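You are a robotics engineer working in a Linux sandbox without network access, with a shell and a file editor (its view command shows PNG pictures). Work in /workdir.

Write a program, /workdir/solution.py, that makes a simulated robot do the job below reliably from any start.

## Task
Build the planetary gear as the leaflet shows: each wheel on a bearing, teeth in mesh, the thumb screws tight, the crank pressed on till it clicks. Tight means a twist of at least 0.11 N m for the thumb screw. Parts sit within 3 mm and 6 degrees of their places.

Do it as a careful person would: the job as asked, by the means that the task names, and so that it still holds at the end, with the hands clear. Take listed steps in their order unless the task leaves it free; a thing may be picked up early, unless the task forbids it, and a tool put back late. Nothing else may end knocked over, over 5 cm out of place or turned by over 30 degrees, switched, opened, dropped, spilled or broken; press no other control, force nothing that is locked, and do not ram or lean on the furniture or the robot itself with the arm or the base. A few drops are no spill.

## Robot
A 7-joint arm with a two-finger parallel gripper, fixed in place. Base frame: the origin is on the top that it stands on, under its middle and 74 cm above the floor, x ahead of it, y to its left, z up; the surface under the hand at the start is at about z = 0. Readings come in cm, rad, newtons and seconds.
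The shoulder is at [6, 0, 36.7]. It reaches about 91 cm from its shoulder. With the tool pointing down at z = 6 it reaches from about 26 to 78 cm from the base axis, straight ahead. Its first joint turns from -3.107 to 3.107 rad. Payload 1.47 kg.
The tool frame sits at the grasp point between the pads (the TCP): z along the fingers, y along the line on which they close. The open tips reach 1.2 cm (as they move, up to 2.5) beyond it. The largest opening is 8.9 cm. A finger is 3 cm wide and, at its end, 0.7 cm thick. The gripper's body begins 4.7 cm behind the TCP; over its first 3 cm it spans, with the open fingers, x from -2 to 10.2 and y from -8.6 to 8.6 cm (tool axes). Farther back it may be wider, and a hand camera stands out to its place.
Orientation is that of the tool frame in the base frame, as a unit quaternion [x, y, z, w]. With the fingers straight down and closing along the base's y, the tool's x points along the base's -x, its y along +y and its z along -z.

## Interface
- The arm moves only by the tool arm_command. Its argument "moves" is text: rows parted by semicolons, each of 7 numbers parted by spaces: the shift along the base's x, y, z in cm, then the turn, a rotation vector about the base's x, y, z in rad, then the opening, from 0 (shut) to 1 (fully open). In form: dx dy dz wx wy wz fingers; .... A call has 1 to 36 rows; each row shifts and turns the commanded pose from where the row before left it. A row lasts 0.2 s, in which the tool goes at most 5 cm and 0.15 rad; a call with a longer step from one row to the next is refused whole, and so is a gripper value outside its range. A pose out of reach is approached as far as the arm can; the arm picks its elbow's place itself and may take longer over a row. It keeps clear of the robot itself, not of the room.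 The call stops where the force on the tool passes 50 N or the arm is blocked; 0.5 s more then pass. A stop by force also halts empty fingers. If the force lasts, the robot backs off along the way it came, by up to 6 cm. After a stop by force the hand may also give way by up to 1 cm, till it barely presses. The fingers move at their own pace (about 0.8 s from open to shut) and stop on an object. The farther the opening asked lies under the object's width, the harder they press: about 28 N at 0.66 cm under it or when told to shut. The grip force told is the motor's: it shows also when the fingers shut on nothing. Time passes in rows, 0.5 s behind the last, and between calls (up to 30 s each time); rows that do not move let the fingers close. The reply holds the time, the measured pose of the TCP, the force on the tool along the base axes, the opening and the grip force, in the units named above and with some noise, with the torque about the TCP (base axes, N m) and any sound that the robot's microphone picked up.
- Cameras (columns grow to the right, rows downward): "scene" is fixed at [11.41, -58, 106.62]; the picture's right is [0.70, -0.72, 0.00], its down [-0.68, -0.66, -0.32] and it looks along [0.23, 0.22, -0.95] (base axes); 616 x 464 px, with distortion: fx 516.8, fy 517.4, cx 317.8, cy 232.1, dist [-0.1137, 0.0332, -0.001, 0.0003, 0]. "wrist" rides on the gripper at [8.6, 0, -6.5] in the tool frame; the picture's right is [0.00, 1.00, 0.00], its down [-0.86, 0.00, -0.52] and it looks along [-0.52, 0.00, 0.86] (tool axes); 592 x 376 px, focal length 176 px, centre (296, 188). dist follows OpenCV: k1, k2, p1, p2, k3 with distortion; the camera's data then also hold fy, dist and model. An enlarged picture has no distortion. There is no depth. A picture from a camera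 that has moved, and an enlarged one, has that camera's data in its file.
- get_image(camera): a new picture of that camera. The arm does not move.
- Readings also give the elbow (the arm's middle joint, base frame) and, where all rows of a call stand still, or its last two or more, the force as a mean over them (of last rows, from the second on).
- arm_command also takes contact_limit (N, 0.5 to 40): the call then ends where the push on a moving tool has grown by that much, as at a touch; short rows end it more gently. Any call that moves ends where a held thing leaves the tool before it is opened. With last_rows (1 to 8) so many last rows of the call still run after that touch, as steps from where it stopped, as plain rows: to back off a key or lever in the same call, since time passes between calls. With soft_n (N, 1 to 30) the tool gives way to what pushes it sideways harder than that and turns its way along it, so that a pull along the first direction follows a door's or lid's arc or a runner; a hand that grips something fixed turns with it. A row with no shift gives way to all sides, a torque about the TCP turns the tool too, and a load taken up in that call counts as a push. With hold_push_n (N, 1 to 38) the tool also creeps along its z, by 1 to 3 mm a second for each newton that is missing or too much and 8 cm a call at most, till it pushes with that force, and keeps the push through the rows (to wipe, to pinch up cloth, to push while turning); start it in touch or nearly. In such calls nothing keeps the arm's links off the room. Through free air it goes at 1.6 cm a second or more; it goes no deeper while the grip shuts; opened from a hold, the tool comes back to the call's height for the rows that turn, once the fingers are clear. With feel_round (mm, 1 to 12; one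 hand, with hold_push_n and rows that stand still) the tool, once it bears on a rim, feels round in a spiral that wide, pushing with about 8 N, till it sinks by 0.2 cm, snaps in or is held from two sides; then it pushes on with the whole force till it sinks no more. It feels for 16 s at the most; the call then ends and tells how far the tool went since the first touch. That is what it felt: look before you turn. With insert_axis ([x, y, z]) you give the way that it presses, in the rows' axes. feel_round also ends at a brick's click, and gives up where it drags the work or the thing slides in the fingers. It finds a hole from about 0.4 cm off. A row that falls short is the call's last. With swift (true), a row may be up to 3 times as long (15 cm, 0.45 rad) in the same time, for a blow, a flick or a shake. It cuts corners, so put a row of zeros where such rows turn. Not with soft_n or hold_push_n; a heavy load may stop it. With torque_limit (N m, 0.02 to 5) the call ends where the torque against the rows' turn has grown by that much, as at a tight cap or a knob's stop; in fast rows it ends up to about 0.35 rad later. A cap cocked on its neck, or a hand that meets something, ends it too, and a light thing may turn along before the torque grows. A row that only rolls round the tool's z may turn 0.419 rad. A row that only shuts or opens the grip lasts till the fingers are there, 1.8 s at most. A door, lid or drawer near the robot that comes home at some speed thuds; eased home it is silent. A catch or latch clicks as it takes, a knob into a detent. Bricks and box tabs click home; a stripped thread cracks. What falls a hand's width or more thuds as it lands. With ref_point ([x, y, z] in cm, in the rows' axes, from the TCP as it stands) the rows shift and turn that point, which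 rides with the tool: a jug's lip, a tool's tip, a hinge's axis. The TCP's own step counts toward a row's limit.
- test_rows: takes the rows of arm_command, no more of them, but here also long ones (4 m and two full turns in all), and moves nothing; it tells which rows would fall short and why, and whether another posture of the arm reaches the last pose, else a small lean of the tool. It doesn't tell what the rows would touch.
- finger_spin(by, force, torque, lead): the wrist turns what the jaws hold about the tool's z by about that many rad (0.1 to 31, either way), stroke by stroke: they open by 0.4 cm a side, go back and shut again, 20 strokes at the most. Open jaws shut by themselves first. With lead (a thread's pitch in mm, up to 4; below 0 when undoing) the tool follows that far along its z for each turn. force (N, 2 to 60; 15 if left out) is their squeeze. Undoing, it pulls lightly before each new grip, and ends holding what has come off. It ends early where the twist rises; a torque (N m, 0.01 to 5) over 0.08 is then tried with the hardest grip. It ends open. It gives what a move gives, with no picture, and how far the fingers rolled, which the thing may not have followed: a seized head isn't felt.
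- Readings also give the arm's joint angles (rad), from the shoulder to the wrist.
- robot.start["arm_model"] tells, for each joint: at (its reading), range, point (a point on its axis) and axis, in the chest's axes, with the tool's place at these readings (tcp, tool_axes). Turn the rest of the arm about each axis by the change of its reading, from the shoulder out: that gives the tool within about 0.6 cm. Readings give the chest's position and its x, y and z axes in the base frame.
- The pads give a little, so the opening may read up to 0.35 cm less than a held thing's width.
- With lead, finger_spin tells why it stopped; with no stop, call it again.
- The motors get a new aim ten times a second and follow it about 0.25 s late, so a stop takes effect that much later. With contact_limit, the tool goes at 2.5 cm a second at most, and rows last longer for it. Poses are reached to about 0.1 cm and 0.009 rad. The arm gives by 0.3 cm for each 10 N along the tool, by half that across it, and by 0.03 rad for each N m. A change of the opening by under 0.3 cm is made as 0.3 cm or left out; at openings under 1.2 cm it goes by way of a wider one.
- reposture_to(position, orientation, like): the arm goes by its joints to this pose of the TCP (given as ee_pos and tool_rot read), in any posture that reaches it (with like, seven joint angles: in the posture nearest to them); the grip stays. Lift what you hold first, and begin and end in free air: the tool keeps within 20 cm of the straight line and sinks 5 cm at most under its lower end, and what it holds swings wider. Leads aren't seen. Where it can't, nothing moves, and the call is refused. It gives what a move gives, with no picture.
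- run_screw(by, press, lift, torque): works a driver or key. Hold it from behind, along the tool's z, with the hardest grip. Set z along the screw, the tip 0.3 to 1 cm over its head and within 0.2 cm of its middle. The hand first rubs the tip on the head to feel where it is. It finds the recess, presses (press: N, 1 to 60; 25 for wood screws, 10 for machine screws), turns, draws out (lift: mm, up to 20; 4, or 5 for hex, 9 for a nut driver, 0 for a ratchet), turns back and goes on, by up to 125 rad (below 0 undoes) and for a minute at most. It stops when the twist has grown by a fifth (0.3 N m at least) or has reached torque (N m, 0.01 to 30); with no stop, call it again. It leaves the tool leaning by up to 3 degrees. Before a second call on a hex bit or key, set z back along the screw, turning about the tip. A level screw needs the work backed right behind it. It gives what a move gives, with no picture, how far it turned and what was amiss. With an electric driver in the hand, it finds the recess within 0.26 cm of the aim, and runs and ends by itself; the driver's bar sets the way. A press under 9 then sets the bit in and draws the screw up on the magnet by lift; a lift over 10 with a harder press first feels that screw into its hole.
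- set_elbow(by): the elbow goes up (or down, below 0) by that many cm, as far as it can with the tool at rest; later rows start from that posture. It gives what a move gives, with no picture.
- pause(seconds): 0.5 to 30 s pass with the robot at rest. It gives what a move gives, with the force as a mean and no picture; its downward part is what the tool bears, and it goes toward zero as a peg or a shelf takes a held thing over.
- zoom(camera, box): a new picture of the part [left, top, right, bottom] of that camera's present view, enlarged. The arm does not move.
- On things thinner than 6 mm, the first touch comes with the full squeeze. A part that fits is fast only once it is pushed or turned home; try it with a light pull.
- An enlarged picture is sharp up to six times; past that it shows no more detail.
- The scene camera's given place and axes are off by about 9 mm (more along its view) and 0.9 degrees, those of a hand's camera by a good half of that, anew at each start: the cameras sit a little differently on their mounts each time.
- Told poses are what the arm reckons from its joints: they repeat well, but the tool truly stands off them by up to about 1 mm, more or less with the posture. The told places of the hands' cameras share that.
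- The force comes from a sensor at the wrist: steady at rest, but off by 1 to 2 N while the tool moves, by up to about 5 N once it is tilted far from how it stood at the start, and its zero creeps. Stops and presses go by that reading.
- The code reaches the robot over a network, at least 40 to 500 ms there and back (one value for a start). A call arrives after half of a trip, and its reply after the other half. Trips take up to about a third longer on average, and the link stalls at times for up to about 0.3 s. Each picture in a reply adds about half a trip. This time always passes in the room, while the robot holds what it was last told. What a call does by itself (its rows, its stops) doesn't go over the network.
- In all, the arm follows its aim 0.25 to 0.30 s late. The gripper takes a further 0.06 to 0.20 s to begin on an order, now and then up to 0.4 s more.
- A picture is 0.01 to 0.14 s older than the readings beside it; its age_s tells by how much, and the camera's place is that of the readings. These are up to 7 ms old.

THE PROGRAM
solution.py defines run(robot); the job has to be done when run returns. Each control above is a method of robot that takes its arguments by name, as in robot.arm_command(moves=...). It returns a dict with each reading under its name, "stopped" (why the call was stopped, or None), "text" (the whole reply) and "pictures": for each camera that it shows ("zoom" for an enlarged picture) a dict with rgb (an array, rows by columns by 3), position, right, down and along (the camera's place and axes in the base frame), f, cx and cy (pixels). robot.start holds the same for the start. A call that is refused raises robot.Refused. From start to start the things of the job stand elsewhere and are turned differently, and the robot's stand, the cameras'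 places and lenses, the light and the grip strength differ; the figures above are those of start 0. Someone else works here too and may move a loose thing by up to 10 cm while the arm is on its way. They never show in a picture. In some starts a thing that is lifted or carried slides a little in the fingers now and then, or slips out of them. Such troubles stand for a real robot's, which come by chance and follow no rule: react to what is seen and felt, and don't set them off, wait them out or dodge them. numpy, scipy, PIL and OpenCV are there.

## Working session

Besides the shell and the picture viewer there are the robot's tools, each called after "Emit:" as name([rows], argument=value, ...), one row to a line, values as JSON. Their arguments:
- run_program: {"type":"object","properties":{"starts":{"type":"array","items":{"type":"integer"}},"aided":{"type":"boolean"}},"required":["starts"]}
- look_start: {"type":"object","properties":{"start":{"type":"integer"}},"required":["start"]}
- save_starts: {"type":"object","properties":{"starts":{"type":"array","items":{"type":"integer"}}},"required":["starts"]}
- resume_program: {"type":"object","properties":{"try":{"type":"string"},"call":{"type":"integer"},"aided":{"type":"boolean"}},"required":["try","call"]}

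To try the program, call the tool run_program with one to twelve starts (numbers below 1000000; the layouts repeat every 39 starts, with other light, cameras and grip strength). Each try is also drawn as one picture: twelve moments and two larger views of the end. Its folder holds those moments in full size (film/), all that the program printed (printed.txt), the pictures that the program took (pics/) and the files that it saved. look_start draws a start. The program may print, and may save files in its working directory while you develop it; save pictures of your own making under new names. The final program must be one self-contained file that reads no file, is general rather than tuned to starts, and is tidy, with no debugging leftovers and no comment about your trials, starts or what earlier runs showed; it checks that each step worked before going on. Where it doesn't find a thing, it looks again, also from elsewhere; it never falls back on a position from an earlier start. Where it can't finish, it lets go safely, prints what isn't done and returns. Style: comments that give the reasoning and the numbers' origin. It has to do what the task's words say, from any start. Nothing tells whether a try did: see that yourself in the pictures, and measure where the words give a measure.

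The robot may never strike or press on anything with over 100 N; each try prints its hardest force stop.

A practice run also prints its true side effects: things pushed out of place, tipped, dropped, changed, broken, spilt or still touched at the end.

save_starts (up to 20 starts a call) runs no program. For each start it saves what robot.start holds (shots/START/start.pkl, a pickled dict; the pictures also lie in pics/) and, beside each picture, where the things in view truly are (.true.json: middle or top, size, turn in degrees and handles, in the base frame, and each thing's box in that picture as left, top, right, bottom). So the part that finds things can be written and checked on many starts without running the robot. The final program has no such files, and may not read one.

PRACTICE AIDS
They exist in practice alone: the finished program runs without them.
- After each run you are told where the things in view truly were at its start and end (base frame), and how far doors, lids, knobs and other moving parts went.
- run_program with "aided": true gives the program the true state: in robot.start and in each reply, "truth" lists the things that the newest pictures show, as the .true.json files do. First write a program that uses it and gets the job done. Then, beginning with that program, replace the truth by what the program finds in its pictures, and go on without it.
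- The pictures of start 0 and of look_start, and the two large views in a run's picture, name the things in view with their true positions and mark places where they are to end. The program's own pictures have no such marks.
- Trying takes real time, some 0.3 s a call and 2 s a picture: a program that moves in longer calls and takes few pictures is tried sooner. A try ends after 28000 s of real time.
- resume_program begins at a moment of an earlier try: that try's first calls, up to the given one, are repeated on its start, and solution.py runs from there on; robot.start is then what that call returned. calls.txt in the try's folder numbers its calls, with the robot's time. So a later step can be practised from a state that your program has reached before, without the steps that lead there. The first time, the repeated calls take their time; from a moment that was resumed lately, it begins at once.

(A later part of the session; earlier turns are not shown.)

```bash
cd /workdir && cat src/40_view.py src/45_findkit.py src/46_survey.py
```

```text
# ---------------------------------------------------------------- pictures

class View:
    """A picture with its camera. Pixel coordinates count from the picture's corner."""

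    def __init__(self, picture, mount=np.zeros(6), gains=np.ones(3)):
        self.picture, self.gains = picture, gains
        self.told = shift(picture["position"])
        self.told[:3, :3] = np.stack([picture[k] for k in ("right", "down", "along")], 1)
        self.size = np.array(picture["rgb"].shape[1::-1], float)
        self.focal = np.array([picture["f"], picture.get("fy", picture["f"])])
        self.centre = np.array([picture["cx"], picture["cy"]])
        self.correct(mount)

    def correct(self, mount):
        self.camera = self.told @ twist(mount)
        self.eye = self.camera[:3, 3]

    def project(self, points):
        p = (np.asarray(points, float) - self.eye) @ self.camera[:3, :3]
        xy = p[..., :2] / np.maximum(p[..., 2:], 1e-3)
        if "dist" in self.picture:
            k1, k2 = self.picture["dist"][:2]
            r2 = np.minimum((xy ** 2).sum(-1, keepdims=True), 1.0)
            xy = xy * (1 + k1 * r2 + k2 * r2 ** 2)
        return self.centre + self.focal * xy

    def ray(self, pixel):
        return unit(self.camera[:3, :3] @ np.r_[(pixel - self.centre) / self.focal, 1])

    def holds(self, pixels, margin=2):
        return ((pixels > margin) & (pixels < self.size - margin)).all(-1)

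    def scale(self, point):
        """Pixels to the cm at a point."""
        return self.focal[0] / ((point - self.eye) @ self.camera[:3, 2])

    def rgb(self):
        balanced = (self.picture["rgb"] * self.gains).astype(np.float32)
        return cv2.GaussianBlur(balanced, (0, 0), 0.6)

    def light(self):
        return log_light(self.rgb)

    def from_above(self, image, frame, box, z, cell):
        """The image laid on the plane z of a frame (rows along y), and where it is known."""
        pixels = self.project(apply(frame, plane_grid(box, z, cell)))
        return sample(image, pixels), self.holds(pixels)


def plane_grid(box, z, cell):
    x, y = np.meshgrid(np.arange(box[0], box[1], cell), np.arange(box[2], box[3], cell))
    return np.stack([x, y, np.full(x.shape, z)], -1)


def sample(image, pixels):
    at = np.clip(pixels - 0.5, -1e4, 1e4).astype(np.float32)
    return cv2.remap(image, at[..., 0], at[..., 1], cv2.INTER_LINEAR, borderMode=cv2.BORDER_REPLICATE)


def log_light(rgb):
    """Brightness on a scale on which contrasts do not depend on the exposure."""
    return np.log(rgb.mean(-1) + 12).astype(np.float32)


def colourfulness(rgb, kind):
    """Saturation where the hue is that of the part, falling to zero for other hues."""
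    r, g, b = np.moveaxis(rgb, -1, 0)
    u, v = r - (g + b) / 2, (g - b) * 0.866
    hue, spread = HUES[kind]
    off = abs(wrap(np.arctan2(v, u) - rad(hue))) / rad(spread)
    return (np.hypot(u, v) / (rgb.max(-1) + 10) * np.clip(3 - 2 * off, 0, 1)).astype(np.float32)


def find_edges(image, pixels, normals, reach, sign):
    """Along each normal, the place and height of the strongest step within `reach` pixels.

    sign is 1 where the image rises along the normal, -1 where it falls, 0 for either."""
    along = np.arange(-reach - 1.5, reach + 1.6, 0.5)
    profile = sample(image, pixels[:, None] + along[None, :, None] * normals[:, None])
    steps, along = profile[:, 4:] - profile[:, :-4], along[2:-2]
    sign = np.broadcast_to(sign, len(pixels))[:, None]
    steps = np.where(sign == 0, abs(steps), steps * sign)
    best = np.argmax(steps[:, 1:-1] * np.exp(-0.5 * (along[1:-1] / reach) ** 2), 1) + 1
    before, peak, after = (steps[np.arange(len(best)), best + k] for k in (-1, 0, 1))
    between = np.clip(0.5 * (before - after) / np.minimum(before - 2 * peak + after, -1e-6), -1, 1)
    return pixels + (along[best] + 0.5 * between)[:, None] * normals, peak


def rim(view, T, radius, z, sign, centre=(0, 0), count=48):
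    """A circle in the frame T: its points, their outward normals in the picture, and the sign."""
    points = polar(radius, angles(count), z) + (*centre[:2], 0)
    pixels = view.project(apply(T, points))
    tangents = np.roll(pixels, -1, 0) - np.roll(pixels, 1, 0)
    normals = tangents[:, ::-1] * [1, -1] / norm(tangents, axis=1, keepdims=True)
    normals *= np.sign((normals * (pixels - pixels.mean(0))).sum())
    return points, normals, np.full(count, sign)


def joined(curves):
    return [np.concatenate(column) for column in zip(*curves)]


def silhouette(view, T, pieces, zoom=1.0):
    mask = np.zeros((view.size[::-1] * zoom).astype(int), np.uint8)
    for piece in pieces:
        hull = cv2.convexHull(((view.project(apply(T, piece)) * zoom - 0.5) * 16).astype(np.int32))
        cv2.fillConvexPoly(mask, hull, 1, shift=4)
    return mask


def outline(view, T, pieces, sign, whole=None, spacing=4):
    """Like rim, for the outline of a union of convex pieces, which may be part of a whole."""
    points, normals = [], []
    for piece in pieces:
        pixels = view.project(apply(T, piece))
        order = cv2.convexHull(pixels.astype(np.float32), returnPoints=False).ravel()
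        a, b = order, np.roll(order, -1)
        sides = pixels[b] - pixels[a]
        lengths = np.maximum(norm(sides, axis=1), 1e-6)
        ends = np.cumsum(lengths)
        at = np.arange(spacing / 2, min(ends[-1], 4000), spacing)
        side = np.searchsorted(ends, at)
        share = (1 - (ends[side] - at) / lengths[side])[:, None]
        points.append(piece[a[side]] * (1 - share) + piece[b[side]] * share)
        normals.append((sides[:, ::-1] * [1, -1] / lengths[:, None])[side])
    points, normals = np.vstack(points), np.vstack(normals)
    beyond = view.project(apply(T, points)) + 2.5 * normals
    bare = sample(silhouette(view, T, whole or pieces), beyond[None])[0] == 0
    return points[bare], normals[bare], np.full(bare.sum(), sign)


def fit_edges(cues, place, x, spread, reaches):
    """Moves a model till its curves lie on the edges in the pictures.

    place(x) gives the model's pose. A cue is a view, an image of it, curves(view, pose) and the
    least step in that image that counts as an edge. x is held to its first value with the
    standard deviations `spread`. Returns x and the share of the curves' points that ended
    within 1.5 pixels of an edge."""
    x0, misses = np.array(x, float), np.ones(1)
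    for reach in reaches:
        T, found, total = place(x), [], 0
        for view, image, curves, least_step in cues:
            points, normals, signs = curves(view, T)
            pixels = view.project(apply(T, points))
            seen = view.holds(pixels)
            if not seen.any():
                continue
            edges, steps = find_edges(image, pixels[seen], normals[seen], reach, signs[seen])
            clear = steps > least_step
            found.append((view, points[seen][clear], edges[clear], normals[seen][clear]))
            total += seen.sum()
        if sum(len(f[1]) for f in found) < 12:
            return x, 0.0

        def distances(x):
            T = place(x)
            return np.concatenate([((v.project(apply(T, p)) - e) * n).sum(1) for v, p, e, n in found])

        def residuals(x):
            # Cauchy weights; neighbouring points err alike, so the prior counts threefold.
            d, soft = distances(x), max(0.7, reach / 3)
            return np.r_[np.sign(d) * soft * np.sqrt(np.log1p((d / soft) ** 2)), 3 * (x - x0) / spread]

        x = least_squares(residuals, x, x_scale=spread, max_nfev=8).x
        misses = abs(distances(x))
    place(x)
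    return x, (misses < 1.5).sum() / total


# ---------------------------------------------------------------- finding the kit

def rough_kit_frames(view):
    """Likely poses of the kit, best first: a dark mat with a lighter plate and a white track."""
    cell, world, window = 0.5, (-110, 110, -110, 110), (-36, 36, -36, 36)
    layers = []
    for z, blur in ((MAT_TOP, 8), (TRACK_TOP, 2)):
        light, known = view.from_above(view.light, np.eye(4), world, z, cell)
        layers.append(np.clip(light - cv2.GaussianBlur(light, (0, 0), blur), -0.15, 0.15) * known)
    radius = norm(plane_grid((-8, 8.1, -8, 8.1), 0, cell), axis=-1)
    track = (abs(radius - np.mean(TRACK_RADII)) < 0.35).astype(np.float32)
    beside = (abs(abs(radius - np.mean(TRACK_RADII)) - 0.9) < 0.3).astype(np.float32)
    round_score = cv2.filter2D(layers[1], -1, track / track.sum() - beside / beside.sum())
    grid, frames = plane_grid(window, 0, cell), []
    for yaw in angles(120):
        at = apply(turn(-yaw * Z), grid)
        dark = inside(MAT, at) & ~inside(MAT, at, -2.0)
        bright = inside(MAT, at, 2.0) & ~inside(MAT, at)
        marks = inside(RACK, at) | inside(LABEL, at)
        kernel = bright / bright.sum() - dark / dark.sum() + 0.4 * marks / marks.sum()
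        score = cv2.filter2D(layers[0], -1, kernel.astype(np.float32)) + round_score
        row, column = np.unravel_index(score.argmax(), score.shape)
        frames.append((score[row, column], world[0] + column * cell, world[2] + row * cell, yaw))
    best = []
    for score, x, y, yaw in sorted(frames, reverse=True):
        if all(np.hypot(x - b[1], y - b[2]) > 5 or abs(wrap(yaw - b[3])) > 0.3 for b in best):
            best.append((score, x, y, yaw))
    return [(score, shift(x, y, 0) @ turn(yaw * Z)) for score, x, y, yaw in best[:3]]


def track_curves(view, T):
    return joined([rim(view, T, radius, TRACK_TOP, sign, count=72)
                   for radius, sign in zip(TRACK_RADII, (1, -1))])


def pin_curves(view, T):
    return joined([rim(view, T, PIN_HOLE, PIN_TOP, 1, pin, 36) for pin in PINS])


def grey_cues(views, *curve_sets):
    return [(view, view.light, curves, 0.03) for view in views for curves in curve_sets]


def level(frame, x):
    """The frame moved by x, y, z and a turn about the vertical."""
    return frame @ shift(x[:3]) @ turn(x[3] * Z)


def fit_camera(views, kit):
    """The camera's seat, the kit's pose and the share of edges that agree with them."""
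    spread = np.r_[0.5, 0.5, 0.8, 0.015, 0.015, 0.015, 1, 1, 0.1, 0.1]

    def place(x):
        for view in views:
            view.correct(x[:6])
        return level(kit, x[6:])

    def brightness_of_holes(yaw):
        holes = apply(place(x) @ turn(yaw * Z), (PINS[:, None] + polar(0.15, angles(8), PIN_TOP)))
        return sum(sample(view.light, view.project(holes)).mean() for view in views)

    x, _ = fit_edges(grey_cues(views, track_curves), place, np.zeros(10), spread, (24, 16, 10, 6, 3))
    kit = kit @ shift(x[6:9]) @ turn(min(np.arange(-0.2, 0.2, 0.01), key=brightness_of_holes) * Z)
    x[6:] = 0
    x, share = fit_edges(grey_cues(views, track_curves, pin_curves), place, x, spread, (4, 3, 2, 2))
    return x[:6], place(x), share


# ---------------------------------------------------------------- finding the loose parts

class Thing:
    """Something loose: a part whose pose has been measured, or as yet only a patch in the survey."""

    def __init__(self, kind, pose, solid=None, merit=1.0):
        self.kind, self.pose, self.merit = kind, pose, merit
        self.measured = solid is None
        self.solid = SOLIDS[kind] if solid is None else solid

    @property
    def points(self):
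        return apply(self.pose, np.vstack(self.solid))

    @property
    def middle(self):
        points = self.points
        return (points.min(0) + points.max(0)) / 2


# One enlarged picture of a tile resolves 0.7 mm, a third of the pitch of a screw's knurl.
TILES = [(x, x + 16, y, y + 22) for y, xs in ((-25, (-37, -21, -5, 11, 27)), (-3, (27, 11, -5, -21, -37)))
         for x in xs]
# Area of a part seen from above in cm2, and the greatest height that it may reach.
PATCHES = {"planet": (9.5, 3.2), "spacer": (1.8, 3.1), "sun": (13, 7.6), "ring": (42, 3.2),
           "carrier": (22, 2.2), "crank": (10, 3.6)}


def disc(radius):
    return cv2.getStructuringElement(cv2.MORPH_ELLIPSE, (2 * int(radius) + 1,) * 2)


def saturation(rgb):
    return 1 - (rgb.min(-1) + 10) / (rgb.max(-1) + 10)


class Survey:
    """Maps of the table, in the kit frame, of the parts' colours and of fine grey detail."""

    BOX, CELL, LEVEL = (-37, 43, -25, 19), 1 / 16, 1.6

    def __init__(self, kit):
        self.kit = kit
        self.grid = plane_grid(self.BOX, self.LEVEL, self.CELL)
        self.maps = {name: np.zeros(self.grid.shape[:2], np.float32)
                     for name in (*PATCHES, "stripes", "seal")}

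    def furniture(self, view):
        """Where the picture shows the kit's own fittings and edges, or the robot's stand."""
        x0, x1, y0, y1 = MAT
        rims = [block(box, 0, MAT_TOP) for box in ((x0, x1, y0, y0), (x0, x1, y1, y1), (x0, x0, y0, y1), (x1, x1, y0, y1))]
        pieces = rims + [block(LABEL, MAT_TOP, MAT_TOP), block(RACK, MAT_TOP, 1.15), block((-50, 55, -35, TABLE_EDGE), 0, 0),
                         block(PLATE, MAT_TOP, PLATE_TOP), cylinder(4.5, PLATE_TOP, 10)]
        pieces += [cylinder(0.6, MAT_TOP, RACK_TOP, at) for at in RACK_SOCKETS]
        pieces += [cylinder(0.3, MAT_TOP, 2.0, at) for at in SPACER_PEGS]
        mask = silhouette(view, self.kit, pieces)
        stand = apply(np.eye(4), box_points(*STAND, 3))
        stand = stand[(stand - view.eye) @ view.camera[:3, 2] > 3]
        return mask | silhouette(view, np.eye(4), [stand]) if len(stand) > 2 else mask

    def add(self, tile, view):
        box = np.array(tile) + [-2, 2, -2, 2]
        flat = functools.partial(view.from_above, frame=self.kit, box=box, z=self.LEVEL, cell=self.CELL)
        layers = {kind: flat(colourfulness(view.rgb, kind))[0] for kind in PATCHES}
        light, known = flat(view.light)
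        covered = flat(self.furniture(view) | (saturation(view.rgb) > 0.3))[0]
        free = (known & (cv2.dilate(covered, disc(0.3 / self.CELL)) == 0)).astype(np.float32)
        layers["stripes"] = knurl(light, 1 / self.CELL, free)
        layers["seal"] = seal(light, 1 / self.CELL)
        margin = int(2 / self.CELL)
        column, row = ((np.array(tile[::2]) - self.BOX[::2]) / self.CELL).astype(int)
        for name, layer in layers.items():
            layer = (layer * known)[margin:-margin, margin:-margin]
            self.maps[name][row:row + layer.shape[0], column:column + layer.shape[1]] = layer

    def patch(self, kind, outline, height, merit):
        middle = outline.mean(0) * [1, 1, 0]
        # The sheets behind the mat and the row of spares beside it have like colours.
        merit *= 0.3 if middle[0] > MAT[1] + 4.5 or middle[1] > MAT[3] + 3 else 1
        return Thing(kind, self.kit @ shift(middle), [prism(outline - middle, 0, height)], merit)

    def things(self):
        found = []
        for kind, (area, height) in PATCHES.items():
            mask = cv2.morphologyEx((self.maps[kind] > 0.33).astype(np.uint8), cv2.MORPH_CLOSE, disc(2))
            count, labels, stats, _ = cv2.connectedComponentsWithStats(mask)
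            for label in range(1, count):
                share = stats[label, cv2.CC_STAT_AREA] * self.CELL ** 2 / area
                if share > 0.3 and (kind != "spacer" or share < 2.7):
                    points = self.grid[labels == label].astype(np.float32)
                    hull = points[cv2.convexHull(points[:, :2].copy(), returnPoints=False).ravel()]
                    found.append(self.patch(kind, hull, height, min(share, 1 / share)))
        taken = np.zeros(self.grid.shape[:2], bool)
        for kind, name, least in (("bearing", "seal", 0.57), ("screw", "stripes", 0.021)):
            score = self.maps[name]
            peaks = np.argwhere((score == cv2.dilate(score, np.ones((15, 15)))) & (score > least))
            for row, column in sorted(peaks, key=lambda at: -score[tuple(at)])[:12]:
                if not taken[row, column]:
                    at = self.grid[row, column]
                    taken |= norm(self.grid - at, axis=-1) < 1.8
                    found.append(self.patch(kind, at + polar(1.25, angles(12)), 2.8, score[row, column] / least))
        return found


def knurl(light, scale, free=1.0):
    """How densely light and dark lines lie side by side; a lone edge gives little."""
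    lines = cv2.GaussianBlur(light, (0, 0), 0.03 * scale) - cv2.GaussianBlur(light, (0, 0), 0.1 * scale)
    return cv2.GaussianBlur(np.minimum(abs(lines), 0.06) * free, (0, 0), 0.45 * scale)


def seal(light, scale):
    """Likeness to the face of a bearing: a dark seal between two steel rings."""
    radius = norm(plane_grid((-1.1, 1.11, -1.1, 1.11), 0, 1 / scale), axis=-1)
    dark = (radius > SEAL[0]) & (radius < SEAL[1])
    steel = (radius > 0.4) & (radius < 1.08) & ~dark
    area = (dark | steel).astype(np.float32)
    pattern = (steel / steel.sum() - dark / dark.sum()).astype(np.float32)
    mean, square = (cv2.filter2D(image, -1, area / area.sum()) for image in (light, light ** 2))
    return cv2.filter2D(light, -1, pattern) / (2 * np.sqrt(np.maximum(square - mean ** 2, 0)) + 0.05)
```

```bash
cd /workdir && cat src/47_measure.py src/50_map.py src/55_grasps.py
```

```text
# ---------------------------------------------------------------- measuring a part's pose

LYING = turn(PI / 2 * Y)
# How a part can rest: turns of its frame, and how many headings of each differ.
TILTS = [turn(polar(0.27, a)) for a in angles(6)]
RESTS = {
    "planet": [T @ turn(a * Z) for T in [np.eye(4)] + TILTS for a in angles(3, PI / 6)]
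              + [turn(a * Z) @ LYING @ turn(PI / 12 * Z) for a in angles(8, PI)],
    "sun": [T @ turn(a * Z) for T in [np.eye(4)] + TILTS for a in angles(3, PI / 6)]
           + [turn(a * Z) @ turn(1.8 * Y) @ turn(PI / 12 * Z) for a in angles(16)],
    "ring": [np.eye(4)],
    "carrier": [turn(a * Z) for a in angles(12, 2 * PI / 3)],
    "spacer": [np.eye(4)] + [turn(a * Z) @ LYING for a in angles(12, PI)],
    "screw": [np.eye(4), DOWN] + [turn(a * Z) @ turn(lean * Y) for a in angles(30) for lean in (PI / 2, 1.12)],
    "crank": [turn(a * Z) @ turn(roll * X) for a in angles(30) for roll in (0, PI / 2)],
}


def floors_near(kit, point, margin):
    """The heights of what a thing within `margin` of the point may lie on: the table, the mat."""
    at = apply(inv(kit), point)
    return kit[2, 3] + np.array([0] * (not inside(MAT, at, -margin)) + [MAT_TOP] * bool(inside(MAT, at, margin)))


def blob(view, image, point, reach):
    """The mask of the largest patch of the image within `reach` of a point, or None."""
    scale = view.scale(point)
    mask = cv2.morphologyEx((image > 0.33).astype(np.uint8), cv2.MORPH_CLOSE, disc(0.08 * scale))
    mask = cv2.morphologyEx(mask, cv2.MORPH_OPEN, disc(0.09 * scale))
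    _, labels = cv2.connectedComponents(mask)
    near = cv2.circle(np.zeros_like(mask), tuple(int(v) for v in view.project(point)), int(reach * scale), 1, -1)
    counts = np.bincount(labels[(near & mask) > 0], minlength=1)
    if counts.max() < 0.3 * scale ** 2:
        return None
    mask = (labels == counts.argmax()).astype(np.uint8)
    return cv2.drawContours(mask, cv2.findContours(mask, cv2.RETR_EXTERNAL, cv2.CHAIN_APPROX_SIMPLE)[0], -1, 1, -1)


def centroid(mask):
    moments = cv2.moments(mask, binaryImage=True)
    return np.array([moments["m10"], moments["m01"]]) / max(moments["m00"], 1) + 0.5


def meeting_point(views, pixels, near):
    """Where the rays through the pixels meet; `near` settles what they leave open."""
    across = [np.eye(3) - np.outer(ray, ray) for ray in map(View.ray, views, pixels)]
    return np.linalg.solve(sum(across) + 1e-3 * np.eye(3),
                           sum(A @ view.eye for A, view in zip(across, views)) + 1e-3 * near)


def overlap(views, masks, T, pieces):
    drawn = [silhouette(view, T, pieces, mask.shape[1] / view.size[0]) for view, mask in zip(views, masks)]
    return np.mean([(a & b).sum() / max((a | b).sum(), 1) for a, b in zip(drawn, masks)])


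def seal_curves(view, T):
    return joined([rim(view, T, radius, 0.7, sign) for radius, sign in zip(SEAL, (-1, 1))])


def part_cues(kind, view):
    if kind == "bearing":
        return [(view, view.light, seal_curves, 0.05)]
    if kind == "screw":   # polished steel may be lighter or darker than what is behind it
        return [(view, view.light, lambda v, T: outline(v, T, SHAPES[kind], 0), 0.05)]
    whole = SOLIDS[kind] if kind == "crank" else None
    cues = [(view, colourfulness(view.rgb, kind), lambda v, T: outline(v, T, SHAPES[kind], -1, whole), 0.1)]
    if kind == "crank":
        cues.append((view, view.light, lambda v, T: outline(v, T, KNOB, 1, whole), 0.05))
    return cues


def unhidden(cue, cover):
    """The cue without the points that a mask of nearer things covers."""
    view, image, curves, least_step = cue
    cover = cv2.dilate(cover, disc(5))

    def free_curves(view, T):
        found = curves(view, T)
        if not len(found[0]):
            return found
        free = sample(cover, view.project(apply(T, found[0]))[None])[0] == 0
        return [column[free] for column in found]

    return view, image, free_curves, least_step


def refine(cues, T, pivot, spread, reaches):
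    """The pose near T that fits the cues, and the share of edges that agree with it.

    spread is how far T may be off along and about the axes of the frame `pivot`."""
    def place(x):
        return pivot @ twist(x) @ inv(pivot) @ T

    x, share = fit_edges(cues, place, np.zeros(6), np.array(spread, float), reaches)
    return place(x), share


def squared_up(kind, cues, T, share, floors):
    """A part that fits about as well standing or lying level does so, on what is under it."""
    axis, middle = T[:3, 2], Thing(kind, T).middle
    standing = abs(axis[2]) > 0.7
    off = swing(axis, Z * np.sign(axis[2]) if standing else unit(axis * [1, 1, 0]))
    span = np.ptp(np.vstack(SHAPES[kind]), axis=0).max()
    if norm(off) > 0.4 / span or (kind == "crank" and not standing):
        return T
    flat = about(middle, off) @ T
    above = min(Thing(kind, flat).points[:, 2].min() - floors, key=abs)
    if abs(above) < 0.45:   # the arm's own reckoning may be off by a millimetre
        flat = shift(0, 0, np.clip(above, -0.08, 0.08) - above) @ flat
    flat, flat_share = refine(cues, flat, shift(middle), (0.3, 0.3, 0.003, 1e-4, 1e-4, 0.1), (6, 4, 3, 2))
    return flat if flat_share > share - 0.2 else T


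def ring_phase(views, T):
    """The ring's pose with a tooth along x: their ridges are light, the gaps between them dark."""
    around = angles(720)
    ridges = apply(T, polar(np.array([[5.45], [5.6]]), around[None] + np.zeros((2, 1)), 1.5))
    total = 0
    for view in views:
        pixels = view.project(ridges)
        blue = sample(view.rgb[..., 2] - view.rgb[..., 0], pixels)
        seen = view.holds(pixels)
        total += ((blue - blue[seen].mean()) * seen * np.exp(36j * around)).sum()
    return T @ turn(np.angle(total) / 36 * Z)


def bearing_poses(views, near):
    pixels = []
    for view in views:
        box, z = (near[0] - 3, near[0] + 3, near[1] - 3, near[1] + 3), 1.6
        score = seal(view.from_above(view.light, np.eye(4), box, z, 0.04)[0], 25)
        pixels.append(view.project(plane_grid(box, z, 0.04).reshape(-1, 3)[score.argmax()]))
    return [(1.0, shift(meeting_point(views, pixels, near) - 0.7 * Z))]


def rough_poses(kind, views, near):
    """The few poses whose silhouettes cover the part's patches best, each with that share."""
    pieces, zoom = SHAPES[kind], 0.25
    reach = norm(np.ptp(np.vstack(pieces), axis=0)[:2]) / 2.5 + 0.5
    masks = [blob(view, colourfulness(view.rgb, kind), near, reach) for view in views]
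    if any(mask is None for mask in masks):
        return []
    target = meeting_point(views, [centroid(mask) for mask in masks], near)
    masks = [cv2.resize(mask, None, fx=zoom, fy=zoom, interpolation=cv2.INTER_AREA) for mask in masks]

    def centred(R):
        T = shift(target - Thing(kind, R, pieces).middle) @ R
        drawn = [centroid(silhouette(view, T, pieces, zoom)) / zoom for view in views]
        T = shift(target - meeting_point(views, drawn, near)) @ T
        return overlap(views, masks, T, pieces), T

    poses = []
    for best in sorted(map(centred, RESTS[kind]), key=first, reverse=True)[:3]:
        for step in (0.1, 0.1, 0.05, 0.025):
            for way in np.vstack([np.eye(3), -np.eye(3)]):
                best = max(best, centred(turn(step * way) @ best[1]), key=first)
        poses.append(best)
    if kind == "crank":   # its green part looks the same from both faces
        poses = [(covered, min((T, T @ about((0, 0, 0.635), PI * X)), key=lambda S: sum(
            view.light[silhouette(view, S, KNOB) > 0].sum() / max(silhouette(view, S, KNOB).sum(), 1)
            for view in views))) for covered, T in poses]
    return poses


class Knurl:
    """Finds a thumb screw by its lines, as its polished steel may be as grey as the mat: the knurl
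    runs along the screw, and the thread makes the shank look busy."""

    HEAD = (0, 0, 2.0)

    def __init__(self, views, near, covers=None):
        self.views, self.fields = views, []
        for i, view in enumerate(views):
            dy, dx = np.gradient(view.light)
            blurred = cv2.GaussianBlur(np.dstack([dx * dx - dy * dy, 2 * dx * dy, dx * dx + dy * dy]),
                                       (0, 0), 0.035 * view.scale(near))
            grain = 3 * np.median(blurred[..., 2]) + 3e-5
            field = blurred / (blurred[..., 2:] + grain * np.array([1, 1, 6])) * (saturation(view.rgb) < 0.4)[..., None]
            self.fields.append((field * (1 if covers is None else 1 - covers[i][..., None])).astype(np.float32))

    @staticmethod
    def pattern(view, T):
        """Pixels, with weights for the direction of the lines there and for their presence."""
        facing = heading(apply(inv(T), view.eye) - Knurl.HEAD)
        round_it = facing + np.arcsin(np.linspace(-0.93, 0.93, 14))
        side, head, shank = polar(1, facing + PI / 2), np.linspace(1.57, 2.45, 6), np.linspace(0.1, 1.1, 8)
        groups = [(polar(0.95, round_it, z), 1, 0) for z in head]
        groups += [(polar(0.95, round_it, z), -0.8, 0) for z in (1.33, 1.43, 2.59, 2.69)]
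        groups += [(np.outer([-r, r], side) + z * Z, -0.8, 0) for r in (1.08, 1.2) for z in head]
        groups += [(np.outer([-0.15, 0, 0.15], side) + z * Z, 0, 1.5) for z in shank]
        groups += [(np.outer([-0.42, 0.42], side) + z * Z, 0, -1.2) for z in shank[:5]]
        groups += [(np.outer([-0.15, 0, 0.15], side) - 0.2 * Z, 0, -1.2)]
        points = apply(T, np.vstack([group[0] for group in groups]))
        lined, busy = np.vstack([np.tile(group[1:], (len(group[0]), 1)) for group in groups]).T
        pixels = view.project(points)
        way = (view.project(points + 0.1 * T[:3, 2]) - pixels) @ [1, 1j]
        doubled = -lined * (way / np.maximum(abs(way), 1e-6)) ** 2
        return pixels, np.c_[doubled.real, doubled.imag, busy] / 120

    def scores(self, T, offsets=np.zeros((1, 3))):
        total, head = 0, apply(T, self.HEAD)
        for view, field in zip(self.views, self.fields):
            pixels, expected = self.pattern(view, T)
            moves = view.project(head + offsets) - view.project(head)
            total = total + (sample(field, pixels + moves[:, None]) * expected).sum((1, 2))
        return total / len(self.views)

    def refine(self, T, pivot, spread):
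        """Like refine for edges; the grade is about 0.85 for a screw in full view."""
        spread = np.array(spread, float)
        free = spread > 1e-3

        def place(x):
            six = np.zeros(6)
            six[free] = x * spread[free]
            return pivot @ twist(six) @ inv(pivot) @ T

        x = np.zeros(free.sum())
        for size in (1.0, 0.4):
            x = minimize(lambda x: 0.004 * x @ x - self.scores(place(x))[0], x, method="Nelder-Mead",
                         options=dict(initial_simplex=x + size * np.vstack([np.eye(len(x)), 0 * x]) - 0.2 * size,
                                      xatol=0.03, fatol=5e-4)).x
        return place(x), self.scores(place(x))[0]

    def search(self, near, kit):
        offsets = plane_grid((-1.5, 1.51, -1.5, 1.51), 0, 0.15).reshape(-1, 3)
        tries = []
        for rest in RESTS["screw"]:
            for floor in floors_near(kit, near, 2.0):
                T = shift(*(near - apply(rest, self.HEAD))[:2], floor - Thing("screw", rest).points[:, 2].min()) @ rest
                scores = self.scores(T, offsets)
                T = shift(offsets[scores.argmax()]) @ T
                if floor in floors_near(kit, apply(T, self.HEAD), 0.3):
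                    tries.append((scores.max(), T))
        fits = [self.refine(T, shift(apply(T, self.HEAD)), (0.15, 0.15, 0.04, 0, 0, 0.15))
                for _, T in sorted(tries, key=first, reverse=True)[:4]]
        T, grade = max(fits, key=lambda fit: fit[1], default=(shift(near), 0.0))
        # It may also lie aslant, across an edge.
        aslant, better = self.refine(T, shift(apply(T, self.HEAD)), (0.1, 0.1, 0.2, 0.15, 0.15, 0.05))
        return (aslant, better) if better > grade + 0.06 else (T, grade)


def measure(kind, views, near, kit):
    """The pose of the part of that kind near a point, and a grade up to 1 for how well it fits."""
    if kind == "screw":
        return Knurl(views, near).search(near, kit)
    cues = [cue for view in views for cue in part_cues(kind, view)]
    fits = []
    for covered, T in bearing_poses(views, near) if kind == "bearing" else rough_poses(kind, views, near):
        T, share = refine(cues, T, shift(Thing(kind, T).middle), (0.3, 0.3, 0.4, 0.15, 0.15, 0.15), (9, 6, 4, 3, 2, 2))
        fits.append(((covered + share) / 2, share, T))
    if not fits:
        return None, 0.0
    grade, share, T = max(fits, key=first)
    T = squared_up(kind, cues, T, share, floors_near(kit, near, 2.0))
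    return ring_phase(views, T) if kind == "ring" else T, grade


# ---------------------------------------------------------------- what stands in the way

POST = cylinder(5, 0, 90, (-10, 15))
COLUMN = cylinder(7.5, 0, 45, (6, 0))
LEAFLET_SLOPE, LEAFLET_TOP = 1.25, 25.0        # they lean back by about 45 degrees


class Heights:
    """The top of whatever stands on each square millimetre of the table.

    The hand comes from above, so a pose that is clear of this map can be reached and left
    straight up."""

    BOX, CELL = (-85, 60, -50, 60), 0.1
    AROUND = np.vstack([polar(1, angles(8)), np.zeros((1, 3))])

    def __init__(self, kit, leaflet_foot):
        """leaflet_foot(x) is the y in the kit frame at which the leaflets meet the table."""
        self.kit, self.to_kit = kit, inv(kit)
        x, y = (np.arange(a, b, self.CELL) for a, b in (self.BOX[:2], self.BOX[2:]))
        ramp = (y[:, None] - leaflet_foot(x)[None, :]) * LEAFLET_SLOPE
        self.grid = np.clip(ramp, 0, LEAFLET_TOP).astype(np.float32)
        self.add(np.eye(4), [box_points(*STAND, 50), POST, COLUMN])
        self.add(kit, [block(MAT, 0, MAT_TOP), block(RACK, 0, 1.15),
                       block(PLATE, 0, PLATE_TOP)]
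                 + [cylinder(0.42, 0, PIN_TOP, pin) for pin in [*PINS, (0, 0)]]
                 + [cylinder(0.6, 0, RACK_TOP, at) for at in RACK_SOCKETS]
                 + [cylinder(0.35, 0, 2.1, at) for at in BEARING_PEGS + SPACER_PEGS]
                 + [block((np.mean(TRACK_RADII) - 0.3, TRACK_RADII[1], -0.6, 0.6), 0, TRACK_TOP)
                    @ turn(a * Z)[:3, :3] for a in angles(36)])

    def cells(self, points):
        return (apply(self.to_kit, points)[..., :2] - self.BOX[::2]) / self.CELL

    def add(self, T, pieces):
        for piece in pieces:
            points = apply(T, piece)
            hull = cv2.convexHull(np.round(self.cells(points)).astype(np.int32))
            x0, y0 = np.maximum(hull.min((0, 1)), 0)
            x1, y1 = hull.max((0, 1)) + 1
            window = self.grid[y0:max(y1, 0), x0:max(x1, 0)]
            if window.size:
                layer = np.zeros_like(window)
                cv2.fillConvexPoly(layer, hull - (x0, y0), float((points[:, 2] - self.kit[2, 3]).max()))
                np.maximum(window, layer, out=window)

    def copy(self):
        other = object.__new__(Heights)
        other.__dict__.update(self.__dict__, grid=self.grid.copy())
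        return other

    def gap(self, points, margin):
        """How far the points are above everything within `margin` sideways of them."""
        cells = np.round(self.cells(points[:, None] + margin * self.AROUND)).astype(int)
        x, y = (np.clip(cells[..., i], 0, self.grid.shape[1 - i] - 1) for i in (0, 1))
        return (points[:, 2] - self.kit[2, 3] - self.grid[y, x].max(1)).min()

    def room(self, T, openings):
        """The widest of a few sideways margins that the fingers have at T; 0 if they have none."""
        fingers, body = (apply(T, np.vstack(p)) for p in zip(*(hand_points(round(o, 1)) for o in openings)))
        for margin in (1.0, 0.5, 0.25, 0.12):
            if self.gap(fingers, margin) > -0.02 and self.gap(body, 0.6 + margin) > 0.6 + margin:
                return margin
        return 0.0

    def lets_pass(self, T, points):
        return self.gap(apply(T, points), 1.2) > 1.2

    def free_spots(self, radius):
        """Places on the mat with nothing but bare mat within the radius, and how much more."""
        bare = cv2.distanceTransform((abs(self.grid - MAT_TOP) < 0.01).astype(np.uint8), cv2.DIST_L2, 5) * self.CELL
        spots = apply(self.kit, plane_grid(MAT, MAT_TOP, 2.0).reshape(-1, 3))
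        x, y = np.round(self.cells(spots)).astype(int).T
        return spots[bare[y, x] > radius], bare[y, x][bare[y, x] > radius] - radius


# ---------------------------------------------------------------- grasps

# pose: of the tool, in the part's frame; up: the way in, likewise; plumb: along the part's axis.
Grasp = collections.namedtuple("Grasp", "pose width up cost plumb")

# For a standing part: where the finger tips go, the heading of the closing axis, the width and
# a cost. Wheels are taken between two teeth, so that each pad bears on two and squares them;
# the ring by its wall, with the inner pad on the teeth 15 degrees to either side.
STANDING = {
    "bearing": [((0, 0, 0.1), a, 2.2, 0) for a in angles(24)],
    "planet": [((0, 0, z), a + PI / 12, 4.06, 2 * z - 0.3) for a in angles(12) for z in (0.15, 0.55)],
    "sun": [((0, 0, 3.0), a, 2.0, 0) for a in angles(24)],
    "ring": [(polar(5.74, a, 0.45), a + flip, 1.62, 0) for a in angles(18) + PI / 36 for flip in (0, PI)],
    "spacer": [((0, 0, z), a, 1.3, 2 * z - 1.9) for a in angles(24) for z in (0.95, 1.35)],
    "carrier": [(polar(r, a, 0.1), a + side, 2.0, 2 * (r - 3.3)) for a in angles(3)
                for side in (PI / 2, -PI / 2) for r in (3.3, 3.9)],
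    "screw": [((0, 0, 1.55), a, 1.9, 0) for a in angles(24)],
    "crank": [((0, 0, 0.12), side, 2.55, 0) for side in (PI / 2, -PI / 2)],
}
# For a lying part: points on the axis of its round stretch, and its width there.
ON_ITS_SIDE = {
    "bearing": ([(0, 0, 0.35)], 2.2),
    "planet": ([(0, 0, 0.7), (0, 0, 1.4)], 4.06),
    "sun": ([(0, 0, 3.4), (0, 0, 4.4)], 2.0),
    "spacer": ([(0, 0, z) for z in (1.1, 1.5, 0.7, 1.85, 0.35)], 1.3),
    "screw": ([(0, 0, z) for z in (2.0, 2.35, 1.65)], 1.9),
    "crank": ([(4.95, 0, z) for z in (3.0, 3.5)], 1.52),
}


def pinch(low, up, closing, width, lean, slide=0.0):
    """The tool leaning about its closing axis, with the lowest of its pads at `low`."""
    along = apply(turn(lean * closing), -up)
    R = np.eye(4)
    R[:3, :3] = np.stack([np.cross(closing, along), closing, along], 1)
    corner = PAD_HALF - PAD_CORNER
    x = -np.sign(R[:3, 0] @ up) * corner * min(1, abs(lean) / 0.35) + slide
    rise = PAD_CORNER + (corner - abs(x)) * abs(np.sin(lean))
    return shift(low + rise * up) @ R @ shift(-x, 0, PAD_CORNER - tip_reach(width))


def grasps_of(thing):
    """The ways to take a part as it lies, the plainest first."""
    kind, up, found = thing.kind, thing.pose[2, :3], []
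    if abs(up[2]) > 0.7:
        up = Z * np.sign(up[2])
        top = np.vstack(SHAPES[kind])[:, 2].max()
        for low, angle, width, cost in STANDING[kind]:
            low = np.array(low) if up[2] > 0 else np.r_[low[:2], top - 0.12]
            for lean, slide in [(0, 0), (0, 0.8), (0, -0.8)] + [(s * a, 0) for a in (0.2, 0.35, 0.55, 0.8) for s in (1, -1)]:
                found.append(Grasp(pinch(low, up, polar(1, angle), width, lean, slide), width, up,
                                   cost + 3 * abs(lean) + abs(slide), lean == 0 and up[2] > 0))
    elif kind in ON_ITS_SIDE:
        up = unit(up * [1, 1, 0])
        points, width = ON_ITS_SIDE[kind]
        for (order, point), side, lean, spare in itertools.product(
                enumerate(points), (1, -1), rad([0, 15, -15, 30, -30, 45, -45, 52, -52, 60, -60]), (0.14, 0.35)):
            low = np.array(point) - min(width / 2 - spare, 1.0) * up
            found.append(Grasp(pinch(low, up, side * np.cross(Z, up), width, lean), width, up,
                               0.2 * order + abs(lean) + 4 * spare, False))
    return sorted(found, key=lambda grasp: grasp.cost)


def resting(kind, up, spot, yaw):
    """The pose of a part that lies on a spot with its own direction `up` upwards."""
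    R = turn(yaw * Z) @ (DOWN if up[2] < -0.99 else turn(swing(up, Z)))
    points = Thing(kind, R).points
    middle = (points.min(0) + points.max(0)) / 2
    return shift(spot - np.r_[middle[:2], points[:, 2].min()]) @ R
```

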